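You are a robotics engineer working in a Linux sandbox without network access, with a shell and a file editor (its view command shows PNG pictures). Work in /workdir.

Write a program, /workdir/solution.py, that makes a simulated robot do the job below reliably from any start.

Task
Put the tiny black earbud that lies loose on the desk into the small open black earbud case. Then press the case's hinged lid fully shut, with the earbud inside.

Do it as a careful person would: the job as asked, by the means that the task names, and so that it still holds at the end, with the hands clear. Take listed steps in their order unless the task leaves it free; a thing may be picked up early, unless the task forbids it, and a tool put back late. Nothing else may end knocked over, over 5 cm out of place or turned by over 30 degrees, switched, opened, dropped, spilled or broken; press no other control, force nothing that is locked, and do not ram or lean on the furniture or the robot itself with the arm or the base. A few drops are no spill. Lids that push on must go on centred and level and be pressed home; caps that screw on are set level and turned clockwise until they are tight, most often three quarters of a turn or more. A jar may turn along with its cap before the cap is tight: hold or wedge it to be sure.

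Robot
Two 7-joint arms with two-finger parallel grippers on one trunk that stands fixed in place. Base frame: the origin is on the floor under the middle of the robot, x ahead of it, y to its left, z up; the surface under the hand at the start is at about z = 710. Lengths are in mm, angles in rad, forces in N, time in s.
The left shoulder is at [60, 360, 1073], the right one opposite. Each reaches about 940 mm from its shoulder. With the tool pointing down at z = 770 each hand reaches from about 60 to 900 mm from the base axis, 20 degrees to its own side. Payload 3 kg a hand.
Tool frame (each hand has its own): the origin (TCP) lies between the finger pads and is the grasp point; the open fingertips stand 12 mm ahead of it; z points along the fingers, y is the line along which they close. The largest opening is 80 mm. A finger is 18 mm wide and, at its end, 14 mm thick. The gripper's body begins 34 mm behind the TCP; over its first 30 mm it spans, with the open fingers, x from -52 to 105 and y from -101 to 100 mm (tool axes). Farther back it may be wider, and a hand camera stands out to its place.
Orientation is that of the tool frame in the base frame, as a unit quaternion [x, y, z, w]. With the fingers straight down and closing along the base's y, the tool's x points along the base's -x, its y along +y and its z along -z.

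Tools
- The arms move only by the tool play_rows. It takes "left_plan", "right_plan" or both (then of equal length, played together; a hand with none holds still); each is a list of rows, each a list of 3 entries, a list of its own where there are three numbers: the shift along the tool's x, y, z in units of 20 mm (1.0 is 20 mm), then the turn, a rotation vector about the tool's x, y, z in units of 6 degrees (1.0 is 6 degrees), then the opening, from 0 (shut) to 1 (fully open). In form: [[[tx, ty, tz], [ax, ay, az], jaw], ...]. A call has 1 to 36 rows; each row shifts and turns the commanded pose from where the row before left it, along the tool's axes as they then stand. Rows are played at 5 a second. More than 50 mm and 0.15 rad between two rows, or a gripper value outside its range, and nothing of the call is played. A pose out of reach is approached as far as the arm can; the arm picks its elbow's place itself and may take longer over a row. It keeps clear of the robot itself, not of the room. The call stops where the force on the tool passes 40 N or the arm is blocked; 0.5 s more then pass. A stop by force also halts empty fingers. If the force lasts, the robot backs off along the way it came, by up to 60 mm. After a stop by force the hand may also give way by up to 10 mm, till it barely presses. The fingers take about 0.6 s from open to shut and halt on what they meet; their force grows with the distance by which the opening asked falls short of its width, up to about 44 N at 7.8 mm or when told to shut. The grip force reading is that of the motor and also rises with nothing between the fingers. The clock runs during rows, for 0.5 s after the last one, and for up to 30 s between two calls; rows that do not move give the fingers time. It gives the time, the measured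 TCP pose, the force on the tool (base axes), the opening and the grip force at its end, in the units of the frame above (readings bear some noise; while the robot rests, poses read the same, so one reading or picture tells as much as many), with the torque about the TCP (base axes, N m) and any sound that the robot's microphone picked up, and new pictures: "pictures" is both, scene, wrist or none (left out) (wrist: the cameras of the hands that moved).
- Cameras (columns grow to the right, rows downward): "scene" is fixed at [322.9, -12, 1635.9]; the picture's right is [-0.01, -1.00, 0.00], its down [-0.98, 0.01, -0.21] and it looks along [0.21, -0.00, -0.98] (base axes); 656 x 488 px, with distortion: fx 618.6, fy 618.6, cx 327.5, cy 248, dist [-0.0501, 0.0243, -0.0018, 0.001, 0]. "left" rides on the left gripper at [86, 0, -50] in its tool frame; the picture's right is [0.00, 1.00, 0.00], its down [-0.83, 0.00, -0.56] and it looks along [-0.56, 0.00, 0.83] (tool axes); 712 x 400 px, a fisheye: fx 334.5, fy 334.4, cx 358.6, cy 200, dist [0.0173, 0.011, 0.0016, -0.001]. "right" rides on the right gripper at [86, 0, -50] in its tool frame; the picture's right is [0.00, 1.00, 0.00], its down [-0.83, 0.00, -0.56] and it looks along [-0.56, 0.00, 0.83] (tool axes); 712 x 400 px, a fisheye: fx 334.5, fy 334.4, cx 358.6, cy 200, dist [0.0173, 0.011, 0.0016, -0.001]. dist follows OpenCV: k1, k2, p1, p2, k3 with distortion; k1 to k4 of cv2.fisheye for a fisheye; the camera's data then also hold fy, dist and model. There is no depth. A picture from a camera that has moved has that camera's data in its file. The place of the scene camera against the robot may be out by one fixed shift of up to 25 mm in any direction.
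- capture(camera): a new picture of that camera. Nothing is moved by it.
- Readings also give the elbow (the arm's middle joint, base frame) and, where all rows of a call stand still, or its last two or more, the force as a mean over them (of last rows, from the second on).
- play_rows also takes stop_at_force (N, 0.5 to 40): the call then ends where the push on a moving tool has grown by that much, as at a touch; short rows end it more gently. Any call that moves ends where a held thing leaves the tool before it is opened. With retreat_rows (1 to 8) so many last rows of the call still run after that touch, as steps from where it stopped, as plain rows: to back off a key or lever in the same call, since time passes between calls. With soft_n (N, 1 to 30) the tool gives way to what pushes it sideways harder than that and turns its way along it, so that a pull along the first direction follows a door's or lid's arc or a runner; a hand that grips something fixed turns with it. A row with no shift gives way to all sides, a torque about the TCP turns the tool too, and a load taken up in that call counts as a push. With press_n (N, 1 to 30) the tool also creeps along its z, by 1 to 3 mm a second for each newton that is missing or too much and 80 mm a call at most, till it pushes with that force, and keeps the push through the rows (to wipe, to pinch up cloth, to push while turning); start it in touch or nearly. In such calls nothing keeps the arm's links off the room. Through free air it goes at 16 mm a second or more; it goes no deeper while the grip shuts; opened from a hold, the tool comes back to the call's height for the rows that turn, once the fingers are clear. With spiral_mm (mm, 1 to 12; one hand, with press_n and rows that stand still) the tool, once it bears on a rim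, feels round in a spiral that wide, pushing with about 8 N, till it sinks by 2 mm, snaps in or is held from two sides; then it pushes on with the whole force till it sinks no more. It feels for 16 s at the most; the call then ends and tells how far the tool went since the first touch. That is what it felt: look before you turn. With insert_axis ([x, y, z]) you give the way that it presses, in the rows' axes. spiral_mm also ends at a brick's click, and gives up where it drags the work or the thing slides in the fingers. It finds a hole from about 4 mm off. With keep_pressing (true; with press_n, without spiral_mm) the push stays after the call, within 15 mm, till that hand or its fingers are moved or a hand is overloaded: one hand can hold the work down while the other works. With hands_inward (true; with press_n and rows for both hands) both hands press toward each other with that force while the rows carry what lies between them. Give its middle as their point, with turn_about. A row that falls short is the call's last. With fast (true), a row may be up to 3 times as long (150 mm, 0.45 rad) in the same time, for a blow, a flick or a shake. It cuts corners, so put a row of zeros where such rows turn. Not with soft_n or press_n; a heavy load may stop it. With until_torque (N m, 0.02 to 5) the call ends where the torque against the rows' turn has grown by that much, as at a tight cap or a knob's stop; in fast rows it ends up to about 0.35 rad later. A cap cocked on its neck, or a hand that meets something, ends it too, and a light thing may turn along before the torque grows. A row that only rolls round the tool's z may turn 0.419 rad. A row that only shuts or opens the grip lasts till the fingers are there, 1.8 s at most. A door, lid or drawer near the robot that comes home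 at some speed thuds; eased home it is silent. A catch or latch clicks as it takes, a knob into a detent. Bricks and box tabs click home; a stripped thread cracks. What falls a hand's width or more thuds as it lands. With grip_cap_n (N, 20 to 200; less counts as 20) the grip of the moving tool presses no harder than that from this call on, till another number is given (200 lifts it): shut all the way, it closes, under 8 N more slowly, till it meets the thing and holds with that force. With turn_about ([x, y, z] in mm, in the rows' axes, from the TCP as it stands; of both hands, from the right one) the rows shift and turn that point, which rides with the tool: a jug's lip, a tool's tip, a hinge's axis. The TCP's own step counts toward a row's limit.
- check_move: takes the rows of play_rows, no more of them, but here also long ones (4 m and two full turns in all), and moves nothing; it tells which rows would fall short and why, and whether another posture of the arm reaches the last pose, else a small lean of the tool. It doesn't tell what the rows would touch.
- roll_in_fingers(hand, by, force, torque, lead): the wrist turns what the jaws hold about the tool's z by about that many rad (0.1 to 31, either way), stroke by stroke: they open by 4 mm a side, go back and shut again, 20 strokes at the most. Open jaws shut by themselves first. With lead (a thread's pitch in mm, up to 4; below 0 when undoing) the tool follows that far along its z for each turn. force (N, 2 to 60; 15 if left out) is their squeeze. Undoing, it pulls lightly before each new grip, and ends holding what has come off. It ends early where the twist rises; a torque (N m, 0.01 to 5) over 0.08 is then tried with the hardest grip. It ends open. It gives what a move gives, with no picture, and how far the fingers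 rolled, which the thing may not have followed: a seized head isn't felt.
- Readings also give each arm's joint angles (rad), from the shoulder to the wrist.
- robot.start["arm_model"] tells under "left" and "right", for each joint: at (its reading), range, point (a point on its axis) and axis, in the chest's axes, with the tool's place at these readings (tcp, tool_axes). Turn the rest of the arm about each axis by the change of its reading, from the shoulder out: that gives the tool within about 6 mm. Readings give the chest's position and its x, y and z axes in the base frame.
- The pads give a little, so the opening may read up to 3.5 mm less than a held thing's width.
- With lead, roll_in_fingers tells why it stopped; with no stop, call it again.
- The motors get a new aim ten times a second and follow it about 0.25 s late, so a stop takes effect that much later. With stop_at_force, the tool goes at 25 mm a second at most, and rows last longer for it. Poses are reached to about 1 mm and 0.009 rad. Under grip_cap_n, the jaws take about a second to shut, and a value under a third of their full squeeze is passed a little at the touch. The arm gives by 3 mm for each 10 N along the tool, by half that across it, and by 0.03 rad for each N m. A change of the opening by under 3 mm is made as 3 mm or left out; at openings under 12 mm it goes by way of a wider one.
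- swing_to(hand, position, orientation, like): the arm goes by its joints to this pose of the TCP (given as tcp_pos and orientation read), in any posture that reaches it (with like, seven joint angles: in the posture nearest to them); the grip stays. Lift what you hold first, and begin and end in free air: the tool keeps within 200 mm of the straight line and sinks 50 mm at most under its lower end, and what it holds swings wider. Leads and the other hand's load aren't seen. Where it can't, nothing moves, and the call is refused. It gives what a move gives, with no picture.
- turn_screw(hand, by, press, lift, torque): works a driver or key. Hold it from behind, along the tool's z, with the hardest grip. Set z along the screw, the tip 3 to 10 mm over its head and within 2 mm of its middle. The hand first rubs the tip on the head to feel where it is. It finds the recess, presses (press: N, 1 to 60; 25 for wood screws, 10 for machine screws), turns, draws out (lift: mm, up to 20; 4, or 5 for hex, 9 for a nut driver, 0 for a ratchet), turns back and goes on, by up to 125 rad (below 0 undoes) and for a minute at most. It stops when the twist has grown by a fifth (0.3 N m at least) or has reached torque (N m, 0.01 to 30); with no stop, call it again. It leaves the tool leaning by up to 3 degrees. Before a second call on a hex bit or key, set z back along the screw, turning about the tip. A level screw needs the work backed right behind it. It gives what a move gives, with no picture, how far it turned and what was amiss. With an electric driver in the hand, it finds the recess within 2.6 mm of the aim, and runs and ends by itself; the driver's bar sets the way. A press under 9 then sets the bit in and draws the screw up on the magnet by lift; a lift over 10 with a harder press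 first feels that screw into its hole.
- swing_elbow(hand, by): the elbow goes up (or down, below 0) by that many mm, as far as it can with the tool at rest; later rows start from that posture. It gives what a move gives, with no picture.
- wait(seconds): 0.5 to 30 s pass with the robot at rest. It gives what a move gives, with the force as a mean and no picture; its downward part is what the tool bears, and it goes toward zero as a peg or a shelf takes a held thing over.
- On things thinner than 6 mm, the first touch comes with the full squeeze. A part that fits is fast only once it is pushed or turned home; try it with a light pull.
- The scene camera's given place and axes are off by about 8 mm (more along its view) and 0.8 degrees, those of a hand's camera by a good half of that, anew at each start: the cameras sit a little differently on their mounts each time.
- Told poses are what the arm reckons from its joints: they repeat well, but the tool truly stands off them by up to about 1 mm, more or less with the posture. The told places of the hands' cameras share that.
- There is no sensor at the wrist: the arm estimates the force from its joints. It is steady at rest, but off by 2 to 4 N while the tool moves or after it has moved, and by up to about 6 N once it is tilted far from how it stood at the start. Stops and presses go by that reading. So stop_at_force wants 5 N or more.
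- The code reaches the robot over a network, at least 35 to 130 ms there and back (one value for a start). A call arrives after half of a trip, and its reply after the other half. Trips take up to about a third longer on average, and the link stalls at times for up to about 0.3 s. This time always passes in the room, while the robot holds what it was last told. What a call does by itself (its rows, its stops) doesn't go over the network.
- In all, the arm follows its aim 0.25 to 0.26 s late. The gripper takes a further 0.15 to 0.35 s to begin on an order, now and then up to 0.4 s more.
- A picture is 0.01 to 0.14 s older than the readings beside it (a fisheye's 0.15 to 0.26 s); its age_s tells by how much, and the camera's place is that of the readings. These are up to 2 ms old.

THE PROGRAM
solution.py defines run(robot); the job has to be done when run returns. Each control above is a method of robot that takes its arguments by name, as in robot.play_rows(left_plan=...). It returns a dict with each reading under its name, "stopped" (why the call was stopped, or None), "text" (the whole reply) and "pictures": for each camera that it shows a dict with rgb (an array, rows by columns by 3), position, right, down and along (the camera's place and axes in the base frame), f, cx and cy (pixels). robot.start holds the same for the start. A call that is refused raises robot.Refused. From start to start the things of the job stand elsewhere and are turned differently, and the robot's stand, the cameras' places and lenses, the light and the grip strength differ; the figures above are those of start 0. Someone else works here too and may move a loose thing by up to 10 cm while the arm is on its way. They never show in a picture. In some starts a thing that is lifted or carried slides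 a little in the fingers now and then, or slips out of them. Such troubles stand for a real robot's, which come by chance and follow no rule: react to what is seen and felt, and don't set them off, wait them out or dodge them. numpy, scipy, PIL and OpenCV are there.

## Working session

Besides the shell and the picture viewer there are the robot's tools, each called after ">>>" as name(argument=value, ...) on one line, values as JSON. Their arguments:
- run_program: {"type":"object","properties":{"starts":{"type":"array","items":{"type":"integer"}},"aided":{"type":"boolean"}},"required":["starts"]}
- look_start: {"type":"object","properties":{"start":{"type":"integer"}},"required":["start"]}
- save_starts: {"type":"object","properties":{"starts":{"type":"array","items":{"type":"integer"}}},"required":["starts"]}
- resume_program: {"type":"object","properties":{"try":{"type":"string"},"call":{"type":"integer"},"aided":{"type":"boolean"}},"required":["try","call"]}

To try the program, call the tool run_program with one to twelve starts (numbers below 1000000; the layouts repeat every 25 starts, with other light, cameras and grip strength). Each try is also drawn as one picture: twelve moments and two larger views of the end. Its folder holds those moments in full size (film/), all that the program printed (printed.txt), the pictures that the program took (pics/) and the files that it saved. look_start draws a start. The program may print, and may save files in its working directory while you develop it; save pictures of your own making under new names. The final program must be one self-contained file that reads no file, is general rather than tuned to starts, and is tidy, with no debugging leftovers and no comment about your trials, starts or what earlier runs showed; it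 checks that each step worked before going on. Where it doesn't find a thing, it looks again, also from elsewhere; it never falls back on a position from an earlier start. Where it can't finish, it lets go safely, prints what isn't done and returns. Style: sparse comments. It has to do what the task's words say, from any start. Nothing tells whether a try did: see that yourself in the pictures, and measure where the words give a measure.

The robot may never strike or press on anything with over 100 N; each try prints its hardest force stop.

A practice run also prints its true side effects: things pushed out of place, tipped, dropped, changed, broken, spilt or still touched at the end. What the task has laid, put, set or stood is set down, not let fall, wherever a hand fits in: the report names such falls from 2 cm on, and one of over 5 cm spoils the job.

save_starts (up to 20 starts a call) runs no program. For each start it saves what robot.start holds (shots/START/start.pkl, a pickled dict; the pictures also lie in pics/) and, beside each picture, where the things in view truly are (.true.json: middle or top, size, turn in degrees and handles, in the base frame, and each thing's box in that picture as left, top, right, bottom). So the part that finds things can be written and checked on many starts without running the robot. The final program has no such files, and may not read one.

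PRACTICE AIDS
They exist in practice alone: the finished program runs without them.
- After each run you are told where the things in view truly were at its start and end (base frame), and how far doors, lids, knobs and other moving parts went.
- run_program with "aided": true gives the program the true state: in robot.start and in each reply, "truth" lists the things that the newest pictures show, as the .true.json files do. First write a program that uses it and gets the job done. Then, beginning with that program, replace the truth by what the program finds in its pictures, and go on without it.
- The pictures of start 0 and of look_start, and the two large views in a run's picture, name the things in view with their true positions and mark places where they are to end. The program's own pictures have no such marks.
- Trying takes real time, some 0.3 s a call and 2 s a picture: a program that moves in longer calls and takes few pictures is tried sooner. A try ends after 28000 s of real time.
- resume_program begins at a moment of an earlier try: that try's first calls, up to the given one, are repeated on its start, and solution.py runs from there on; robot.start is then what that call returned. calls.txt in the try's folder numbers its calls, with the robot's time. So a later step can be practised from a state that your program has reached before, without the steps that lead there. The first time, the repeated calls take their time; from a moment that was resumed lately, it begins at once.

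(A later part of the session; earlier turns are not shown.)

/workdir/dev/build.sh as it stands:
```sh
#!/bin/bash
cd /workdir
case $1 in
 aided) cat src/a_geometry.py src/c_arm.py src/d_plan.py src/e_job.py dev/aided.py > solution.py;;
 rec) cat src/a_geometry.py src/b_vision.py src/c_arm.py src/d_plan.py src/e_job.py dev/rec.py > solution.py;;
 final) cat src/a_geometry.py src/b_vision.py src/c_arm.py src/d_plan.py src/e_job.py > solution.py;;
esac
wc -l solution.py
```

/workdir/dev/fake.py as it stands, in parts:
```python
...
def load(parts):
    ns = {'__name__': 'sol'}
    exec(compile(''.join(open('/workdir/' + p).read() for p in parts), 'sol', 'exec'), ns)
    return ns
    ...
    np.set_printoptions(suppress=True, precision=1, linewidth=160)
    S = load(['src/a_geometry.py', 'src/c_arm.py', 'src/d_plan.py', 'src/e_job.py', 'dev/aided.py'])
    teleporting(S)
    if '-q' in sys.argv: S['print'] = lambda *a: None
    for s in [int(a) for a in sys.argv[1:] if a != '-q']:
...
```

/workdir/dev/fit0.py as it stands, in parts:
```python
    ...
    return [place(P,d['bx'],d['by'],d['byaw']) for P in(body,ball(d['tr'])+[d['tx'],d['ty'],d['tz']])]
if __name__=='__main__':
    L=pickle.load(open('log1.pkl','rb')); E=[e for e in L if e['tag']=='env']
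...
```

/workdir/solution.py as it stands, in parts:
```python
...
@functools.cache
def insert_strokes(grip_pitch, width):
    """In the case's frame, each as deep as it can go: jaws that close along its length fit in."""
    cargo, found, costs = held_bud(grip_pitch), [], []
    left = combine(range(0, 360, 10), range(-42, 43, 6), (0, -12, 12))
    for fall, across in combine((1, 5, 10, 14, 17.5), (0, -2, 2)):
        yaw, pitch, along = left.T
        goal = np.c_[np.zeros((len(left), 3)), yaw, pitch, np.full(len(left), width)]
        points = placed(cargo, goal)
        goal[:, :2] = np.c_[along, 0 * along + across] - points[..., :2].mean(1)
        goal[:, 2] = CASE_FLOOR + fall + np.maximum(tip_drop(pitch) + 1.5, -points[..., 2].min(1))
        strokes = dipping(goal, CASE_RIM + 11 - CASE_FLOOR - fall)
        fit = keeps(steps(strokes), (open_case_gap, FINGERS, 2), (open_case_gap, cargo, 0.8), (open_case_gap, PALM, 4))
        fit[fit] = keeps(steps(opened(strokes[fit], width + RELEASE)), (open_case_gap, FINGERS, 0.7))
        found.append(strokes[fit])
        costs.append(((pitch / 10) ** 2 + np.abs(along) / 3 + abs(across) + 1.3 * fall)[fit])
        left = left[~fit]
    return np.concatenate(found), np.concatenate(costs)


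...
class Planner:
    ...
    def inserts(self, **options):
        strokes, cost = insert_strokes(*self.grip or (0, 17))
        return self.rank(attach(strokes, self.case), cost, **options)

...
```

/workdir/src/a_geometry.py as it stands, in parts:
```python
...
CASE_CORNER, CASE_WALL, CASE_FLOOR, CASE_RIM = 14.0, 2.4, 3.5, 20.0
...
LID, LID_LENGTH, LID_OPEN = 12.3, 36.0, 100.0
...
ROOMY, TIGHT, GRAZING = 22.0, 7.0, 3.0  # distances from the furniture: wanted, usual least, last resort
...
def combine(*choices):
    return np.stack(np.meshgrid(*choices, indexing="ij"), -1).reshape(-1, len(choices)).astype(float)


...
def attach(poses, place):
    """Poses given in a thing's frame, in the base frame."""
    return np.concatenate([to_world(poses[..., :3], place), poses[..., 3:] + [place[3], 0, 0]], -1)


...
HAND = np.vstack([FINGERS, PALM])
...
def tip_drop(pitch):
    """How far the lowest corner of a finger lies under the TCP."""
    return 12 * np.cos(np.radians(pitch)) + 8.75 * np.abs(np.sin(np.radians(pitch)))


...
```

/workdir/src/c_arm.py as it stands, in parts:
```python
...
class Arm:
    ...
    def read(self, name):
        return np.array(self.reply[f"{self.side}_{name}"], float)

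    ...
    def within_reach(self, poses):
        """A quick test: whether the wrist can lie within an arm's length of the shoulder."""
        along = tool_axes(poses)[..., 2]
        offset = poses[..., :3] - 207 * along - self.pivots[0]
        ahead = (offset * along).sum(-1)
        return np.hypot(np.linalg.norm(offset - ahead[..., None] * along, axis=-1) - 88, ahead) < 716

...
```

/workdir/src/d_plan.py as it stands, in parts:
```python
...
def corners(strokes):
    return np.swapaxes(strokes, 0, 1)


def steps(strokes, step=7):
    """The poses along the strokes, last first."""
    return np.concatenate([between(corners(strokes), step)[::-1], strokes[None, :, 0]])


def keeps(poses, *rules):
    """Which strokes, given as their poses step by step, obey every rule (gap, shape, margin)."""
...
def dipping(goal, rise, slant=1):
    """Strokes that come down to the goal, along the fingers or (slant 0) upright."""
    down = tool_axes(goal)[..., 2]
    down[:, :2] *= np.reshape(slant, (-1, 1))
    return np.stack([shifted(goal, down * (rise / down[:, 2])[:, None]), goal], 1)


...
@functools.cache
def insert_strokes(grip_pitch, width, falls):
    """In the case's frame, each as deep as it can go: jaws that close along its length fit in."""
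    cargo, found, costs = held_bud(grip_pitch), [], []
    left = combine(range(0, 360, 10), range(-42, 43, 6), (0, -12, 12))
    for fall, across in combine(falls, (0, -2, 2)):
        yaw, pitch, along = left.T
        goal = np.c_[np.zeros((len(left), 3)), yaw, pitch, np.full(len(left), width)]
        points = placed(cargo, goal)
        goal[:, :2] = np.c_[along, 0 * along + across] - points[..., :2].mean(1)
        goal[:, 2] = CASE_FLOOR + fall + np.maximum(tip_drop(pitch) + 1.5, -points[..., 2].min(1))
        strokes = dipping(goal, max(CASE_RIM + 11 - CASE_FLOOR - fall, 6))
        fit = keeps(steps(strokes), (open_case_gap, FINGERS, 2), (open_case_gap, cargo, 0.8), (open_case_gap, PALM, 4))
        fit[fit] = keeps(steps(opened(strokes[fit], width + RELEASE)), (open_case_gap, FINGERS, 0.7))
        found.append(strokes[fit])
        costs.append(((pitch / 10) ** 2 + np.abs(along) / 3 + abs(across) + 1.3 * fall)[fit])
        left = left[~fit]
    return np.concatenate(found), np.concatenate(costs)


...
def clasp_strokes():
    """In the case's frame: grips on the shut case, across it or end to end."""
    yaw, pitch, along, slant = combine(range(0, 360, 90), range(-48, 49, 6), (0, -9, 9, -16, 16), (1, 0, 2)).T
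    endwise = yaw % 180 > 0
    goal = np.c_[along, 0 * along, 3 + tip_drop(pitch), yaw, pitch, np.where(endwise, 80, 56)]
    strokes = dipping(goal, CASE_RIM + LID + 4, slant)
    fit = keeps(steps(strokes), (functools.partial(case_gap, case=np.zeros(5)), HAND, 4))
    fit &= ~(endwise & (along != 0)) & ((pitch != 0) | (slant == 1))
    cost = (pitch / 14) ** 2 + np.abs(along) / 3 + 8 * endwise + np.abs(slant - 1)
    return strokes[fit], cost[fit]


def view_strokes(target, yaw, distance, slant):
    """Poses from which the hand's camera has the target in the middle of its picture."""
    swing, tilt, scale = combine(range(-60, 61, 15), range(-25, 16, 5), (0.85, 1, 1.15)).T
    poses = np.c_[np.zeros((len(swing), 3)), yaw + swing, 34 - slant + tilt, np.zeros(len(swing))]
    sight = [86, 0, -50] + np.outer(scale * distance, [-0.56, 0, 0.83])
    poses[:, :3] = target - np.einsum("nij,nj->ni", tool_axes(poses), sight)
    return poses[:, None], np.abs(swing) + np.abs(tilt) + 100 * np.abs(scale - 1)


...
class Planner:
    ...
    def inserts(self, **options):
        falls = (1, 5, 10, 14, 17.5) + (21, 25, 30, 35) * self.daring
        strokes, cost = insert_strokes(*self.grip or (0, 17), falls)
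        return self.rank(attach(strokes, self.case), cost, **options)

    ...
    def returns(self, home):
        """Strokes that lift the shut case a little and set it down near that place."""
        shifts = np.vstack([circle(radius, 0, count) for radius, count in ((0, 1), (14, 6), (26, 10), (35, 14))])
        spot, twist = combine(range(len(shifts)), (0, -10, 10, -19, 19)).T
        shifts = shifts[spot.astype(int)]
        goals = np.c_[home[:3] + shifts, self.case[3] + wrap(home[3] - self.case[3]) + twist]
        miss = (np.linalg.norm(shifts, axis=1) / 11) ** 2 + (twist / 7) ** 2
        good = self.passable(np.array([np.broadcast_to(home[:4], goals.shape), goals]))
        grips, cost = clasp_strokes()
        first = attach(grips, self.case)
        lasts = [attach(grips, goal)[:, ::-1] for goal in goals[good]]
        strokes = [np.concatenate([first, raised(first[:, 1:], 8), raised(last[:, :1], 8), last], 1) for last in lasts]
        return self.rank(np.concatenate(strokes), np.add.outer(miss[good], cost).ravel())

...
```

```bash
cd /workdir; export OMP_NUM_THREADS=1 OPENBLAS_NUM_THREADS=1; python - <<'E'
def sub(path, a, b):
    s=open(path).read(); assert s.count(a)==1, (path,a,s.count(a)); open(path,'w').write(s.replace(a,b))
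A,C,D,J='src/a_geometry.py','src/c_arm.py','src/d_plan.py','src/e_job.py'
s=open(D).read()
i,j=s.index('    yaw, pitch, along, slant = combine(range(0, 360, 90)'),s.index('def view_strokes(')
s=s[:i]+'''    side, skew, pitch, along, slant = combine(range(0, 360, 90), (0, -12, 12, -24, 24), range(-48, 49, 6),
                                              (0, -9, 9, -16, 16), (1, 0, 2)).T
    endwise = side % 180 > 0
    goal = np.c_[along, 0 * along, 3 + tip_drop(pitch), side + skew, pitch, np.where(endwise, 80, 58)]
    strokes = dipping(goal, CASE_RIM + LID + 4, slant)
    fit = np.where(endwise, along == 0, np.abs(skew) < 20) & ((pitch != 0) | (slant == 1))
    fit[fit] = keeps(steps(strokes[fit]), (functools.partial(case_gap, case=np.zeros(5)), HAND, 4))
    cost = (pitch / 14) ** 2 + np.abs(along) / 3 + 8 * endwise + np.abs(skew) / 2 + np.abs(slant - 1)
    return strokes[fit], cost[fit]


'''+s[j:]
s=s.replace('''        first = attach(grips, self.case)
        lasts =''','''        first = attach(grips, self.case)
        fit = self.arm.within_reach(first).all(1) & keeps(corners(first), (self.room.gap, HAND, GRAZING))
        grips, cost, first = grips[fit], cost[fit], first[fit]
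        lasts =''')
open(D,'w').write(s)
E
(python dev/fake.py 21 > /tmp/a 2>&1 & python dev/fake.py -q 1 > /tmp/b 2>&1; wait); cat /tmp/a /tmp/b
```

```text
look [(469, 1)] 469
look [(282, 1)] 282
draw the case out [(404, 4)] 246
  case [451.  76. 751. 115. -12.  80.] case [487. 107. 720.] -45.0 0 100.0 bud [363.0, -70.0, 716.0] 152.0 0
  case [415.  50. 751. 115. -12.  80.] case [465.2  88.7 720. ] -84.2490595301011 0 100.0 bud [363.0, -70.0, 716.0] 152.0 0
grip the earbud [(953, 3)] 179
  bud [363. -70. 754.  72.   0.  46.] case [465.2  88.7 720. ] -84.2490595301011 0 100.0 bud [363.0, -70.0, 716.0] 152.0 0
put the earbud in [(5953, 7), (4910, 8)] 339
  case [468.  88. 755. 176.  -6.  17.] case [465.2  88.7 720. ] -84.2490595301011 0 100.0 bud [467.2  88.5 747.9] 255.7492615694186 0
  case [468.  88. 755. 176.  -6.  22.] case [465.2  88.7 720. ] -84.2490595301011 0 100.0 bud [465.4  88.7 730.4] 255.74926156941856 0
shut the lid [(270, 3)] 115
  case [509. 144. 794. 146.  -6.  80.] case [465.2  88.7 720. ] -84.2490595301011 0 100.0 bud [465.4  88.7 730.4] 255.74926156941856 0
 [0. 0. 0.] [ 0. -0.  0.]
  case [478. 141. 786. 146.  -6.  80.] case [465.2  88.7 720. ] -84.2490595301011 0 48.0 bud [465.4  88.7 730.4] 255.74926156941856 0
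shut the lid [(249, 1)] 100
  case [484.  91. 786. 176.   0.   0.] case [465.2  88.7 720. ] -84.2490595301011 0 48.0 bud [465.4  88.7 730.4] 255.74926156941856 0
 [0. 0. 0.] [ 0.  -0.  -2.5]
  case [466.  89. 778. 176.   0.   0.] case [465.2  88.7 720. ] -84.2490595301011 0 0.0 bud [465.4  88.7 730.4] 255.74926156941856 0
put the case back [(91, 1)] 35
  case [465.  89. 762. 174.  -6.  80.] case [465.2  88.7 720. ] -84.2490595301011 0 0.0 bud [465.4  88.7 730.4] 255.74926156941856 0
  case [455.  92. 762. 194.  -6.  80.] case [455.5  91.8 720. ] -64.0 0 0.0 bud [465.4  88.7 730.4] 255.74926156941856 0
draw back [(1170, 4)] 814
21 ok room 7.4 joint 0.34 rows 377 arms r fall 11 carry z 862 case moved [-31.5 -15.2] -19 t 49
1 ok room 12.8 joint 0.17 rows 388 arms r fall 17 carry z 759 case moved [-35.   0.] -19 t 115
```

```bash
cd /workdir; cat >> dev/aided.py <<'E'
import builtins
def print(*a):
    with open('dbg.txt', 'a') as f: builtins.print(*a, file=f)
E
sed -i "s/    if '-q' in sys.argv: S\['print'\] = lambda \*a: None/    S['print'] = (lambda *a: None) if '-q' in sys.argv else print/" dev/fake.py; dev/build.sh aided
```

```text
994 solution.py
```

>>> run_program(starts=[5,7,21,23], aided=true)

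```text
start 5: the program ran to its end; ended at 144 s after 57 calls; force stops 0; side effects: none; picture: runs/016_start5/film.png
truly, at the start (base frame, mm): earbud middle [822.0, 67.0, 716.0], turned -27.0 degrees; earbud case middle [846.0, -5.0, 720.0], turned 106.0 degrees; earbud case lid middle [820.0, -13.0, 747.0], turned to 100.0 degrees (shut 0.0, open 100.0); left ctrl key middle [856.0, -296.0, 729.0], slid to -0.0 (shut 0.0, open 3.0); sys key middle [856.0, -320.0, 729.0], slid to -0.0 (shut 0.0, open 3.0); microphone mute button middle [871.0, 140.0, 893.0], slid to -0.0 (shut 0.0, open 2.0); microphone middle [864.0, 124.0, 860.0], turned to -0.0 degrees (shut -10.0, open 45.0); left shift key middle [875.0, -306.0, 730.0], slid to -0.0 (shut 0.0, open 3.0); left alt key middle [856.0, -344.0, 729.0], slid to -0.0 (shut 0.0, open 3.0); caps key middle [894.0, -301.0, 731.0], slid to -0.0 (shut 0.0, open 3.0); z key middle [875.0, -336.0, 730.0], slid to -0.0 (shut 0.0, open 3.0); microphone arm middle [885.0, 246.0, 813.0], turned to 0.0 degrees (shut -50.0, open 15.0); x key middle [875.0, -355.0, 730.0], slid to -0.0 (shut 0.0, open 3.0); a key middle [894.0, -327.0, 731.0], slid to -0.0 (shut 0.0, open 3.0); tab key middle [913.0, -298.0, 732.0], slid to -0.0 (shut 0.0, open 3.0); s key middle [894.0, -346.0, 731.0], slid to -0.0 (shut 0.0, open 3.0)
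truly, at the end (base frame, mm): earbud case middle [835.0, -8.0, 720.0], turned 114.0 degrees; earbud case lid middle [835.0, -8.0, 736.0], turned to -0.0 degrees (shut 0.0, open 100.0)
truly, parts that move: earbud case lid turns from 0 (shut) to 100 (open) degrees: 100 at the start, -0 to 100 on the way, -0 at the end; left ctrl key slides from 0 (shut) to 3 (open) mm: -0 at the start, -0 to -0 on the way, -0 at the end; sys key slides from 0 (shut) to 3 (open) mm: -0 at the start, -0 to -0 on the way, -0 at the end; microphone mute button slides from 0 (shut) to 2 (open) mm: -0 at the start, -0 to -0 on the way, -0 at the end; microphone turns from -10 (shut) to 45 (open) degrees: -0 at the start, -0 to -0 on the way, -0 at the end; left shift key slides from 0 (shut) to 3 (open) mm: -0 at the start, -0 to -0 on the way, -0 at the end; left alt key slides from 0 (shut) to 3 (open) mm: -0 at the start, -0 to -0 on the way, -0 at the end; caps key slides from 0 (shut) to 3 (open) mm: -0 at the start, -0 to -0 on the way, -0 at the end

start 7: the program ran to its end; ended at 113 s after 47 calls; force stops 0; side effects: none; picture: runs/016_start7/film.png
truly, at the start (base frame, mm): earbud middle [683.0, 115.0, 716.0], turned -28.0 degrees; earbud case middle [608.0, 5.0, 720.0], turned -132.0 degrees; earbud case lid middle [628.0, -14.0, 747.0], turned to 100.0 degrees (shut 0.0, open 100.0); microphone mute button middle [571.0, 191.0, 893.0], slid to -0.0 (shut 0.0, open 2.0); microphone middle [564.0, 174.0, 860.0], turned to -0.0 degrees (shut -10.0, open 45.0); microphone arm middle [585.0, 296.0, 813.0], turned to 0.0 degrees (shut -50.0, open 15.0); microphone forearm middle [656.0, 290.0, 884.0], turned to -0.0 degrees (shut -40.0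, open 60.0); left ctrl key middle [556.0, -246.0, 729.0], slid to -0.0 (shut 0.0, open 3.0); sys key middle [556.0, -270.0, 729.0], slid to -0.0 (shut 0.0, open 3.0); left shift key middle [575.0, -255.0, 730.0], slid to -0.0 (shut 0.0, open 3.0); caps key middle [594.0, -251.0, 731.0], slid to -0.0 (shut 0.0, open 3.0); left alt key middle [556.0, -293.0, 729.0], slid to -0.0 (shut 0.0, open 3.0); z key middle [575.0, -286.0, 730.0], slid to -0.0 (shut 0.0, open 3.0); tab key middle [613.0, -248.0, 732.0], slid to -0.0 (shut 0.0, open 3.0); a key middle [594.0, -277.0, 731.0], slid to -0.0 (shut 0.0, open 3.0); x key middle [575.0, -305.0, 730.0], slid to -0.0 (shut 0.0, open 3.0)
truly, at the end (base frame, mm): earbud case middle [611.0, 0.0, 720.0], turned -128.0 degrees; earbud case lid middle [611.0, 0.0, 736.0], turned to -0.0 degrees (shut 0.0, open 100.0); microphone arm middle [585.0, 296.0, 813.0], turned to 0.0 degrees (shut -50.0, open 15.0); microphone mute button middle [571.0, 191.0, 893.0], slid to -0.0 (shut 0.0, open 2.0); microphone forearm middle [656.0, 290.0, 884.0], turned to -0.0 degrees (shut -40.0, open 60.0); aluminium wrist rest middle [493.0, -390.0, 722.0], turned -90.0 degrees; microphone middle [564.0, 174.0, 860.0], turned to -0.0 degrees (shut -10.0, open 45.0); right alt key middle [556.0, -433.0, 729.0], slid to -0.0 (shut 0.0, open 3.0); fn key middle [556.0, -452.0, 729.0], slid to -0.0 (shut 0.0, open 3.0); right ctrl key middle [556.0, -471.0, 729.0], slid to -0.0 (shut 0.0, open 3.0); left key middle [556.0, -490.0, 729.0], slid to -0.0 (shut 0.0, open 3.0); down key middle [556.0, -509.0, 729.0], slid to -0.0 (shut 0.0, open 3.0); space key middle [556.0, -365.0, 729.0], slid to -0.0 (shut 0.0, open 3.0); dot key middle [575.0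, -438.0, 730.0], slid to -0.0 (shut 0.0, open 3.0); slash key middle [575.0, -457.0, 730.0], slid to -0.0 (shut 0.0, open 3.0); comma key middle [575.0, -419.0, 730.0], slid to -0.0 (shut 0.0, open 3.0)
truly, parts that move: earbud case lid turns from 0 (shut) to 100 (open) degrees: 100 at the start, -0 to 100 on the way, -0 at the end; microphone mute button slides from 0 (shut) to 2 (open) mm: -0 at the start, -0 to -0 on the way, -0 at the end; microphone turns from -10 (shut) to 45 (open) degrees: -0 at the start, -0 to -0 on the way, -0 at the end; microphone arm turns from -50 (shut) to 15 (open) degrees: 0 at the start, 0 to 0 on the way, 0 at the end; microphone forearm turns from -40 (shut) to 60 (open) degrees: -0 at the start, -0 to -0 on the way, -0 at the end; left ctrl key slides from 0 (shut) to 3 (open) mm: -0 at the start, -0 to -0 on the way, -0 at the end; sys key slides from 0 (shut) to 3 (open) mm: -0 at the start, -0 to -0 on the way, -0 at the end; left shift key slides from 0 (shut) to 3 (open) mm: -0 at the start, -0 to -0 on the way, -0 at the end

start 21: the program crashed; ended at 60 s after 16 calls; force stops 0; side effects: none; picture: runs/016_start21/film.png
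truly, at the start (base frame, mm): earbud middle [363.0, -70.0, 716.0], turned 152.0 degrees; earbud case middle [487.0, 107.0, 720.0], turned -45.0 degrees; earbud case lid middle [506.0, 126.0, 747.0], turned to 100.0 degrees (shut 0.0, open 100.0); brown phone middle [607.0, -159.0, 828.0], turned 1.0 degrees; microphone forearm middle [456.0, 240.0, 884.0], turned to -0.0 degrees (shut -40.0, open 60.0); small monitor middle [628.0, -418.0, 846.0], turned to -0.0 degrees (shut 0.0, open 20.0); lantern dial middle [772.0, 199.0, 848.0], turned to 120.0 degrees (shut 0.0, open 180.0); lantern handle middle [772.0, 199.0, 836.0], turned to 0.0 degrees (shut -80.0, open 80.0); steel tumbler middle [561.0, 6.0, 796.0], turned -90.0 degrees; headset middle [450.0, 385.0, 801.0], turned -90.0 degrees; esc key middle [451.0, -294.0, 734.0], slid to -0.0 (shut 0.0, open 3.0); microphone arm middle [385.0, 246.0, 813.0], turned to 0.0 degrees (shut -50.0, open 15.0); function one key middle [451.0, -313.0, 734.0], slid to -0.0 (shut 0.0, open 3.0); tick key middle [432.0, -294.0, 733.0], slid to -0.0 (shut 0.0, open 3.0); function two key middle [451.0, -332.0, 734.0], slid to -0.0 (shut 0.0, open 3.0); microphone mute button middle [371.0, 140.0, 893.0], slid to -0.0 (shut 0.0, open 2.0)
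truly, at the end (base frame, mm): earbud middle [363.0, -70.0, 716.0], turned 152.0 degrees; earbud case middle [540.0, 109.0, 720.0], turned -31.0 degrees; earbud case lid middle [554.0, 132.0, 747.0], turned to 100.0 degrees (shut 0.0, open 100.0); steel tumbler middle [561.0, 6.0, 796.0], turned -90.0 degrees; table lantern middle [772.0, 199.0, 777.0], turned -98.0 degrees; microphone forearm middle [456.0, 240.0, 884.0], turned to -0.0 degrees (shut -40.0, open 60.0); lantern handle middle [772.0, 199.0, 836.0], turned to 0.0 degrees (shut -80.0, open 80.0); lantern dial middle [772.0, 199.0, 848.0], turned to 120.0 degrees (shut 0.0, open 180.0); microphone arm middle [385.0, 246.0, 813.0], turned to 0.0 degrees (shut -50.0, open 15.0); microphone middle [364.0, 124.0, 860.0], turned to -0.0 degrees (shut -10.0, open 45.0); microphone mute button middle [371.0, 140.0, 893.0], slid to -0.0 (shut 0.0, open 2.0); headset middle [450.0, 385.0, 801.0], turned -90.0 degrees; brown phone middle [607.0, -159.0, 828.0], turned 1.0 degrees
truly, parts that move: earbud case lid turns from 0 (shut) to 100 (open) degrees: 100 at the start, 100 to 100 on the way, 100 at the end; microphone forearm turns from -40 (shut) to 60 (open) degrees: -0 at the start, -0 to -0 on the way, -0 at the end; small monitor turns from 0 (shut) to 20 (open) degrees: -0 at the start, -0 to -0 on the way, -0 at the end; lantern dial turns from 0 (shut) to 180 (open) degrees: 120 at the start, 120 to 120 on the way, 120 at the end; lantern handle turns from -80 (shut) to 80 (open) degrees: 0 at the start, 0 to 0 on the way, 0 at the end; esc key slides from 0 (shut) to 3 (open) mm: -0 at the start, -0 to -0 on the way, -0 at the end; microphone arm turns from -50 (shut) to 15 (open) degrees: 0 at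 the start, 0 to 0 on the way, 0 at the end; function one key slides from 0 (shut) to 3 (open) mm: -0 at the start, -0 to -0 on the way, -0 at the end
Traceback (most recent call last):
  File "solution.py", line 988, in run
    Aided(robot).run()
    ~~~~~~~~~~~~~~~~^^
  File "solution.py", line 932, in run
    self.make_room(carrier)
    ~~~~~~~~~~~~~~^^^^^^^^^
  File "solution.py", line 859, in make_room
    _, (_, hook, end, way_out), case = self.approach("draw the case out", "case", rank)
                                       ~~~~~~~~~~~~~^^^^^^^^^^^^^^^^^^^^^^^^^^^^^^^^^^^
  File "solution.py", line 840, in approach
    entry = self.go(what, self.options(rank))
  File "solution.py", line 812, in go
    raise OutOfReach(f"no safe way to {what}")
<run_path>.OutOfReach: no safe way to draw the case out

start 23: the program ran to its end; ended at 110 s after 49 calls; force stops 0; side effects: none; picture: runs/016_start23/film.png
truly, at the start (base frame, mm): earbud middle [582.0, 105.0, 716.0], turned -162.0 degrees; earbud case middle [503.0, 17.0, 720.0], turned -82.0 degrees; earbud case lid middle [530.0, 21.0, 747.0], turned to 100.0 degrees (shut 0.0, open 100.0); microphone mute button middle [571.0, 141.0, 893.0], slid to -0.0 (shut 0.0, open 2.0); microphone middle [564.0, 124.0, 860.0], turned to -0.0 degrees (shut -10.0, open 45.0); microphone forearm middle [656.0, 240.0, 884.0], turned to -0.0 degrees (shut -40.0, open 60.0); microphone arm middle [585.0, 246.0, 813.0], turned to 0.0 degrees (shut -50.0, open 15.0); left ctrl key middle [556.0, -296.0, 729.0], slid to -0.0 (shut 0.0, open 3.0); left shift key middle [575.0, -305.0, 730.0], slid to -0.0 (shut 0.0, open 3.0); caps key middle [594.0, -301.0, 731.0], slid to -0.0 (shut 0.0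, open 3.0); sys key middle [556.0, -320.0, 729.0], slid to -0.0 (shut 0.0, open 3.0); tab key middle [613.0, -298.0, 732.0], slid to -0.0 (shut 0.0, open 3.0); tick key middle [632.0, -293.0, 733.0], slid to -0.0 (shut 0.0, open 3.0); a key middle [594.0, -327.0, 731.0], slid to -0.0 (shut 0.0, open 3.0); z key middle [575.0, -336.0, 730.0], slid to -0.0 (shut 0.0, open 3.0); q key middle [613.0, -322.0, 732.0], slid to -0.0 (shut 0.0, open 3.0)
truly, at the end (base frame, mm): earbud middle [517.0, 18.0, 720.0], turned 49.0 degrees; earbud case middle [514.0, 17.0, 720.0], turned -77.0 degrees; earbud case lid middle [514.0, 17.0, 736.0], turned to -0.0 degrees (shut 0.0, open 100.0); aluminium wrist rest middle [493.0, -440.0, 722.0], turned -90.0 degrees; microphone arm middle [585.0, 246.0, 813.0], turned to 0.0 degrees (shut -50.0, open 15.0); microphone forearm middle [656.0, 240.0, 884.0], turned to -0.0 degrees (shut -40.0, open 60.0); space key middle [556.0, -415.0, 729.0], slid to -0.0 (shut 0.0, open 3.0); right alt key middle [556.0, -483.0, 729.0], slid to -0.0 (shut 0.0, open 3.0); fn key middle [556.0, -502.0, 729.0], slid to -0.0 (shut 0.0, open 3.0); microphone mute button middle [571.0, 141.0, 893.0], slid to -0.0 (shut 0.0, open 2.0); n key middle [575.0, -431.0, 730.0], slid to -0.0 (shut 0.0, open 3.0); m key middle [575.0, -450.0, 730.0], slid to -0.0 (shut 0.0, open 3.0); b key middle [575.0, -412.0, 730.0], slid to -0.0 (shut 0.0, open 3.0); right ctrl key middle [556.0, -521.0, 729.0], slid to -0.0 (shut 0.0, open 3.0); comma key middle [575.0, -469.0, 730.0], slid to -0.0 (shut 0.0, open 3.0); v key middle [575.0, -393.0, 730.0], slid to -0.0 (shut 0.0, open 3.0)
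truly, parts that move: earbud case lid turns from 0 (shut) to 100 (open) degrees: 100 at the start, -0 to 100 on the way, -0 at the end; microphone mute button slides from 0 (shut) to 2 (open) mm: -0 at the start, -0 to -0 on the way, -0 at the end; microphone turns from -10 (shut) to 45 (open) degrees: -0 at the start, -0 to -0 on the way, -0 at the end; microphone forearm turns from -40 (shut) to 60 (open) degrees: -0 at the start, -0 to -0 on the way, -0 at the end; microphone arm turns from -50 (shut) to 15 (open) degrees: 0 at the start, 0 to 0 on the way, 0 at the end; left ctrl key slides from 0 (shut) to 3 (open) mm: -0 at the start, -0 to -0 on the way, -0 at the end; left shift key slides from 0 (shut) to 3 (open) mm: -0 at the start, -0 to -0 on the way, -0 at the end; caps key slides from 0 (shut) to 3 (open) mm: -0 at the start, -0 to -0 on the way, -0 at the end
```

```bash
cd /workdir; export OMP_NUM_THREADS=1 OPENBLAS_NUM_THREADS=1; grep -h 'bud \[' runs/016_start5/dbg.txt | cut -c1-140 | head -4; grep -hv 'bud \[\|^look' runs/016_start{5,7,23}/dbg.txt; python - <<'E'
def sub(path, a, b):
    s=open(path).read(); assert s.count(a)==1, (path,a,s.count(a)); open(path,'w').write(s.replace(a,b))
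A,C,D,J='src/a_geometry.py','src/c_arm.py','src/d_plan.py','src/e_job.py'
sub(D,"def insert_strokes(grip_pitch, width, falls):","def insert_strokes(grip_pitch, width):")
sub(D,"combine(falls, (0, -2, 2))","combine((1, 5, 10, 14, 17.5, 21, 25, 30, 35), (0, -2, 2))")
sub(D,'''        falls = (1, 5, 10, 14, 17.5) + (21, 25, 30, 35) * self.daring
        strokes, cost = insert_strokes(*self.grip or (0, 17), falls)''','''        strokes, cost = insert_strokes(*self.grip or (0, 17))''')
E
(python dev/fake.py -q 1 8 11 14 20 > /tmp/a 2>&1 & python dev/fake.py -q 16 18 21 22 > /tmp/b 2>&1; wait); sort -n /tmp/a /tmp/b
```

```text
grip the earbud [(741, 1), (430, 2)] 249
  bud [787.  56. 751. -30. -30.  80.] case [846.0, -5.0, 720.0] 106.0 0 100.0 bud [822.0, 67.0, 716.0] -27.0 0
  case [839.   6. 761.  16. -36.  14.] case [846.0, -5.0, 720.0] 106.0 0 100.0 bud [842.0, 8.0, 752.0] 16.0 6
  case [839.   6. 761.  16. -36.  19.] case [846.0, -5.0, 720.0] 106.0 0 100.0 bud [846.0, 10.0, 720.0] 16.0 0
draw back [(624, 1)] 624
put the earbud in [(1068, 5), (919, 7)] 145
draw back [(1072, 2)] 711
shut the lid [(693, 1)] 690
feel 0.0 -0.4 3.2
feel 0.8 -0.4 3.2
feel 1.6 -0.6 4.9
feel 2.4 -0.8 5.1
 [-2.4  0.6 -1.1] [ 0.4 -1.4 -1.5]
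shut the lid [(102, 1)] 70
heard: click [-2.4  0.2  3.9] [ 1.3 -1.2  0.3]
draw back [(734, 1)] 714
cpu 22.4
put the earbud in [(3555, 7), (1468, 7)] 155
shut the lid [(125, 2)] 68
feel 0.0 0.3 0.5
feel 0.8 -0.1 2.0
feel 1.6 -0.4 3.2
 [ 1.1 -0.4  0.7] [-0.4 -0.4  0.3]
shut the lid [(142, 1)] 63
heard: click [ 1.4 -0.1  5.1] [ 0.  -0.2  0.2]
draw back [(591, 1)] 577
cpu 25.0
put the earbud in [(1423, 8)] 454
shut the lid [(316, 2)] 221
feel 0.0 0.6 -1.5
feel 0.8 -0.1 -0.1
feel 1.6 -0.5 0.7
feel 2.4 -1.1 2.9
 [0.2 0.7 0.4] [0.6 1.  0.3]
shut the lid [(55, 1)] 36
heard: click [ 0.1 -1.2  7.9] [ 0.8  0.7 -0. ]
draw back [(625, 1)] 611
cpu 16.5
1 ok room 12.8 joint 0.17 rows 388 arms r fall 17 carry z 759 case moved [-35.   0.] -19 t 117
8 ok room 14.8 joint 0.33 rows 334 arms r fall 37 carry z 771 case moved [ 21.8 -27.4] -10 t 69
11 ok room 18.7 joint 0.12 rows 391 arms r fall 4 carry z 757 case moved [-31.5 -15.2] 10 t 93
14 ok room 10.0 joint 0.13 rows 304 arms r fall 17 carry z 831 case moved [0. 0.] 0 t 15
16 ok room 14.2 joint 0.25 rows 377 arms r fall 4 carry z 759 case moved [-35.   0.] -10 t 117
18 ok room 8.8 joint 0.25 rows 281 arms r fall 37 carry z 771 case moved [0. 0.] 0 t 7
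20 ok room 11.5 joint 0.19 rows 254 arms r fall 39 carry z 771 case moved [0. 0.] 0 t 6
21 no safe way to draw the case out room 29.7 joint 0.34 rows 58 arms r fall -4 carry z 0 case moved [0. 0.] 0 t 21
22 ok room 21.2 joint 0.19 rows 353 arms r fall 2 carry z 760 case moved [-21.8 -27.4] 0 t 55
```

```bash
cd /workdir; sed -i 's/21, 25, 30, 35), (0, -2, 2))/21, 26, 31), (0, -2, 2))/' src/d_plan.py; cat dev/cam.py; cat dev/fit0.py; cat > dev/sheet.py <<'E'
import sys,pickle,cv2,numpy as np
def sheet(ims,out,cols=2,labels=None):
    h=max(i.shape[0] for i in ims); w=max(i.shape[1] for i in ims); rows=-(-len(ims)//cols)
    S=np.zeros((rows*h,cols*w,3),np.uint8)
    for k,i in enumerate(ims):
        i=np.ascontiguousarray(i if i.ndim==3 else np.dstack([i]*3)).astype(np.uint8)
        if labels: cv2.putText(i,str(labels[k]),(4,14),0,.5,(0,255,0),1)
        S[k//cols*h:k//cols*h+i.shape[0],k%cols*w:k%cols*w+i.shape[1]]=i
    cv2.imwrite(out,S[...,::-1])
if __name__=='__main__':
    L=pickle.load(open(f'/workdir/runs/{sys.argv[1]}/log.pkl','rb')); ks=[int(a) for a in sys.argv[2:]] or range(1,len(L))
    sheet([L[k]['pic']['rgb'].copy() for k in ks],'/tmp/sheet.png',2,[f"{k} {L[k]['tag']}" for k in ks])
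E
python dev/sheet.py 016_start7
```

```text
import numpy as np, cv2, pickle
from scipy.spatial.transform import Rotation as Rot
def axes(p): return np.array([p['right'],p['down'],p['along']],float)
def project(p,P):
    P=np.asarray(P,float); c=(P-p['position'])@axes(p).T
    x,y,z=c[...,0],c[...,1],c[...,2]; k=p['dist']
    if p['model']=='fisheye':
        r=np.hypot(x,y)+1e-9; t=np.arctan2(r,z); t2=t*t
        s=t*(1+t2*(k[0]+t2*(k[1]+t2*(k[2]+t2*k[3]))))/r
        u,v=x*s,y*s
    else:
        x=x/z;y=y/z;r2=x*x+y*y; s=1+r2*(k[0]+r2*(k[1]+r2*k[4]))
        u=x*s+2*k[2]*x*y+k[3]*(r2+2*x*x); v=y*s+k[2]*(r2+2*y*y)+2*k[3]*x*y
    return np.stack([p['cx']+p['f']*u,p['cy']+p['fy']*v],-1)
def rays(p,uv):
    uv=np.asarray(uv,float).reshape(-1,1,2); K=np.array([[p['f'],0,p['cx']],[0,p['fy'],p['cy']],[0,0,1]])
    n=(cv2.fisheye.undistortPoints(uv,K,np.array(p['dist'],float)) if p['model']=='fisheye' else cv2.undistortPoints(uv,K,np.array(p['dist'],float))).reshape(-1,2)
    d=np.c_[n,np.ones(len(n))]@axes(p); return d/np.linalg.norm(d,axis=1,keepdims=True)
def sample(p,P,interp=cv2.INTER_CUBIC):
    uv=project(p,P).astype(np.float32); return cv2.remap(p['rgb'],uv[...,0],uv[...,1],interp)
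def gam(im,g=.6): return (255*(im/255.)**g).astype(np.uint8)
def save(n,im): cv2.imwrite(n,im[...,::-1])
def tool(e,h='right'): return np.array(e['read'][h+'_tcp_pos']),Rot.from_quat(e['read'][h+'_orientation']).as_matrix()
from cam import *
from scipy.optimize import least_squares
from scipy import ndimage as ndi
def unit(v): v=np.asarray(v,float); return v/np.linalg.norm(v,axis=-1,keepdims=True)
def ring(L,W,r,n=7):
    t=np.linspace(0,np.pi/2,n); o=[]
    for k,(sx,sy) in enumerate([(1,1),(-1,1),(-1,-1),(1,-1)]):
        a=t+k*np.pi/2; o.append(np.c_[sx*(L/2-r)+r*np.cos(a),sy*(W/2-r)+r*np.sin(a)])
    return np.vstack(o)
def slab(L,W,r,levels): return np.vstack([np.c_[ring(L-2*i,W-2*i,r-i),np.full(28,z)] for z,i in levels])
def ball(r,n=120):
    i=np.arange(n)+.5; z=1-2*i/n; a=i*2.39996; s=np.sqrt(1-z*z); return r*np.c_[s*np.cos(a),s*np.sin(a),z]
def place(P,x,y,yaw,z=710): return Rot.from_euler('z',yaw,degrees=True).apply(P)+[x,y,z]
def corrected(e,c,h='right'):
    p=dict(e['pic']); _,R=tool(e,h); A=Rot.from_rotvec(R@np.radians(c[3:])).as_matrix()
    p['position']=p['position']+R@c[:3]
    for k in('right','down','along'): p[k]=A@p[k]
    return p
def outline(p,parts,step):
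    o=p['position']; allp=np.vstack(parts); d=allp.mean(0)-o; D=np.linalg.norm(d); d/=D
    e1=unit(np.cross(d,p['down'])); E=np.array([e1,np.cross(d,e1)])
    flat=lambda P:((P-o)@E.T/((P-o)@d)[:,None]*D).astype(np.float32)
    Q=[flat(P) for P in parts]; H=[cv2.convexHull(q,returnPoints=False)[:,0] for q in Q]
    I,J,W,N=[],[],[],[]; base=0
    for k,(q,h) in enumerate(zip(Q,H)):
        a,b=h,np.roll(h,-1); seg=q[b]-q[a]; l=np.linalg.norm(seg,axis=1)+1e-9; cum=np.r_[0,np.cumsum(l)]
        s=np.arange(0,cum[-1],step); i=np.searchsorted(cum,s,'right')-1; w=(s-cum[i])/l[i]
        pt=q[a[i]]+w[:,None]*seg[i]; n=np.c_[seg[i,1],-seg[i,0]]/l[i,None]
        n*=np.sign(((pt-q.mean(0))*n).sum(1))[:,None]
        ok=np.ones(len(s),bool)
        for m in range(len(parts)):
            if m!=k: ok&=np.array([cv2.pointPolygonTest(Q[m][H[m]],(float(x),float(y)),True)<-step for x,y in pt])
        I+=list(base+a[i][ok]);J+=list(base+b[i][ok]);W+=list(w[ok]);N+=list(n[ok]@E); base+=len(q)
    return np.array(I),np.array(J),np.array(W)[:,None],np.array(N)
def grey(p): return cv2.GaussianBlur(p['rgb'].astype(np.float32)[...,:2].mean(2),(0,0),.6)
def edges(p,X,N,reach,pol=1):
    uv=project(p,X); n=unit(project(p,X+N*.1)-uv); t=np.arange(-reach-1,reach+1.01,.25)
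    S=uv[:,None]+t[None,:,None]*n[:,None]
    g=ndi.map_coordinates(grey(p),[S[...,1],S[...,0]],order=3,cval=np.nan)
    G=(g[:,8:]-g[:,:-8]); G=np.abs(G) if pol==0 else G*pol
    ok=np.isfinite(G).all(1); G=np.nan_to_num(G); k=G.argmax(1); r=np.arange(len(k))
    ok&=(k>0)&(k<G.shape[1]-1)&(G[r,k]>6)
    return uv+t[4:-4][k][:,None]*n,n,ok
def fit(E,models,x0,sig,reaches=(12,8,5,3,2,2),step=1.5):
    keys=list(x0); x=np.array([x0[k] for k in keys],float); s=np.array([sig.get(k,1e-3) for k in keys]); xi=x.copy()
    cam=lambda d:np.array([d[k] for k in('cx','cy','cz','rx','ry','rz')])
    for reach in reaches:
        d=dict(zip(keys,x)); obs=[]
        for ei,e in enumerate(E):
            p=corrected(e,cam(d))
            for m,(f,pol,views) in enumerate(models):
                if views is not None and ei not in views: continue
                parts=f(d); P=np.vstack(parts)
                if ((P-p['position'])@p['along']).min()<5: continue
                I,J,W,N=outline(p,parts,step); X=P[I]*(1-W)+P[J]*W
                t,n,ok=edges(p,X,N,reach,pol); ok&=~((t[:,1]>285)&(abs(t[:,0]-358)>105))
                obs.append((ei,m,I[ok],J[ok],W[ok],t[ok],n[ok]))
        def res(x):
            d=dict(zip(keys,x)); Ps=[np.vstack(f(d)) for f,_,_ in models]; cs=[corrected(e,cam(d)) for e in E]
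            return np.concatenate([((project(cs[ei],Ps[m][I]*(1-W)+Ps[m][J]*W)-t)*n).sum(1) for ei,m,I,J,W,t,n in obs]+[(x-xi)/s*.5])
        r=least_squares(res,x,loss='soft_l1',f_scale=max(.4,reach/6),x_scale=s,max_nfev=15); x=r.x
        print(reach,len(r.fun),np.median(abs(r.fun)).round(2))
    return dict(zip(keys,x))
def show(p,parts,w,out=300):
    P=np.vstack(parts); c=(P.min(0)+P.max(0))/2; o=p['position']
    d=c-o; D=np.linalg.norm(d); d/=D; r=unit(np.cross(d,[0,0,1.])); u=np.cross(d,r)
    a,b=np.meshgrid(np.linspace(-w,w,out),np.linspace(-w,w,out))
    im=gam(sample(p,c+a[...,None]*r+b[...,None]*u),.5).copy()
    I,J,W,N=outline(p,parts,w/25); X=P[I]*(1-W)+P[J]*W
    q=(X-o)@np.array([r,u]).T/((X-o)@d)[:,None]*D
    for x,y in (q+w)/(2*w)*(out-1): cv2.circle(im,(int(x*16),int(y*16)),12,(0,255,0),-1,cv2.LINE_AA,4)
    return im
def case(d):
    body=slab(d['L'],d['W'],d['r'],[(0,d['b0']),(d['b1'],0),(d['H']-d['t1'],0),(d['H'],d['t0'])])
    lid=slab(d['L'],d['W'],d['r'],[(d['g'],d['l0']),(d['g']+1,0),(d['T']-d['c1'],0),(d['T'],d['c0'])])
    lid=Rot.from_euler('x',-d['lid'],degrees=True).apply(lid-[0,d['hv'],0])+[0,d['hv'],d['hz']]
    return [place(P,d['x'],d['y'],d['yaw']) for P in(body,lid)]
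def bud(d):
    body=slab(d['bL'],d['bW'],d['br'],[(0,d['bi']),(d['bc'],0),(d['bH']-d['bc2'],0),(d['bH'],d['bi2'])])
    return [place(P,d['bx'],d['by'],d['byaw']) for P in(body,ball(d['tr'])+[d['tx'],d['ty'],d['tz']])]
if __name__=='__main__':
    L=pickle.load(open('log1.pkl','rb')); E=[e for e in L if e['tag']=='env']
    x0=dict(cx=0,cy=0,cz=0,rx=0,ry=0,rz=0,x=559,y=-15,yaw=133,lid=100,L=66,W=36,r=13,H=20,b0=1.5,b1=2,t0=.5,t1=1,g=.5,l0=.5,T=12,c0=2.5,c1=4,hv=18,hz=20,
      bx=641,by=-9,byaw=-13,bL=16,bW=14,br=5,bi=1.5,bc=2,bH=10,bc2=2,bi2=1.5,tr=3.2,tx=6,ty=4,tz=9)
    sig={k:1. for k in x0}; sig.update(cx=5,cy=5,cz=5,lid=.01,byaw=.01,L=.2,W=.2,H=.05,hz=.05,r=3,x=2,y=2,bx=2,by=2)
    d=fit(E,[(case,1,None),(bud,1,[0,1,2,7,8,9,10,11,12,13])],x0,sig)
    print({k:round(float(v),2) for k,v in d.items()}); pickle.dump(d,open('d1.pkl','wb'))
    c=np.array([d[k] for k in('cx','cy','cz','rx','ry','rz')])
    save('/tmp/a.png',np.vstack([np.hstack([show(corrected(E[i],c),case(d),50) for i in (0,5,9,11)]),np.hstack([show(corrected(E[i],c),bud(d),16) for i in (7,9,11,12)])]))
```

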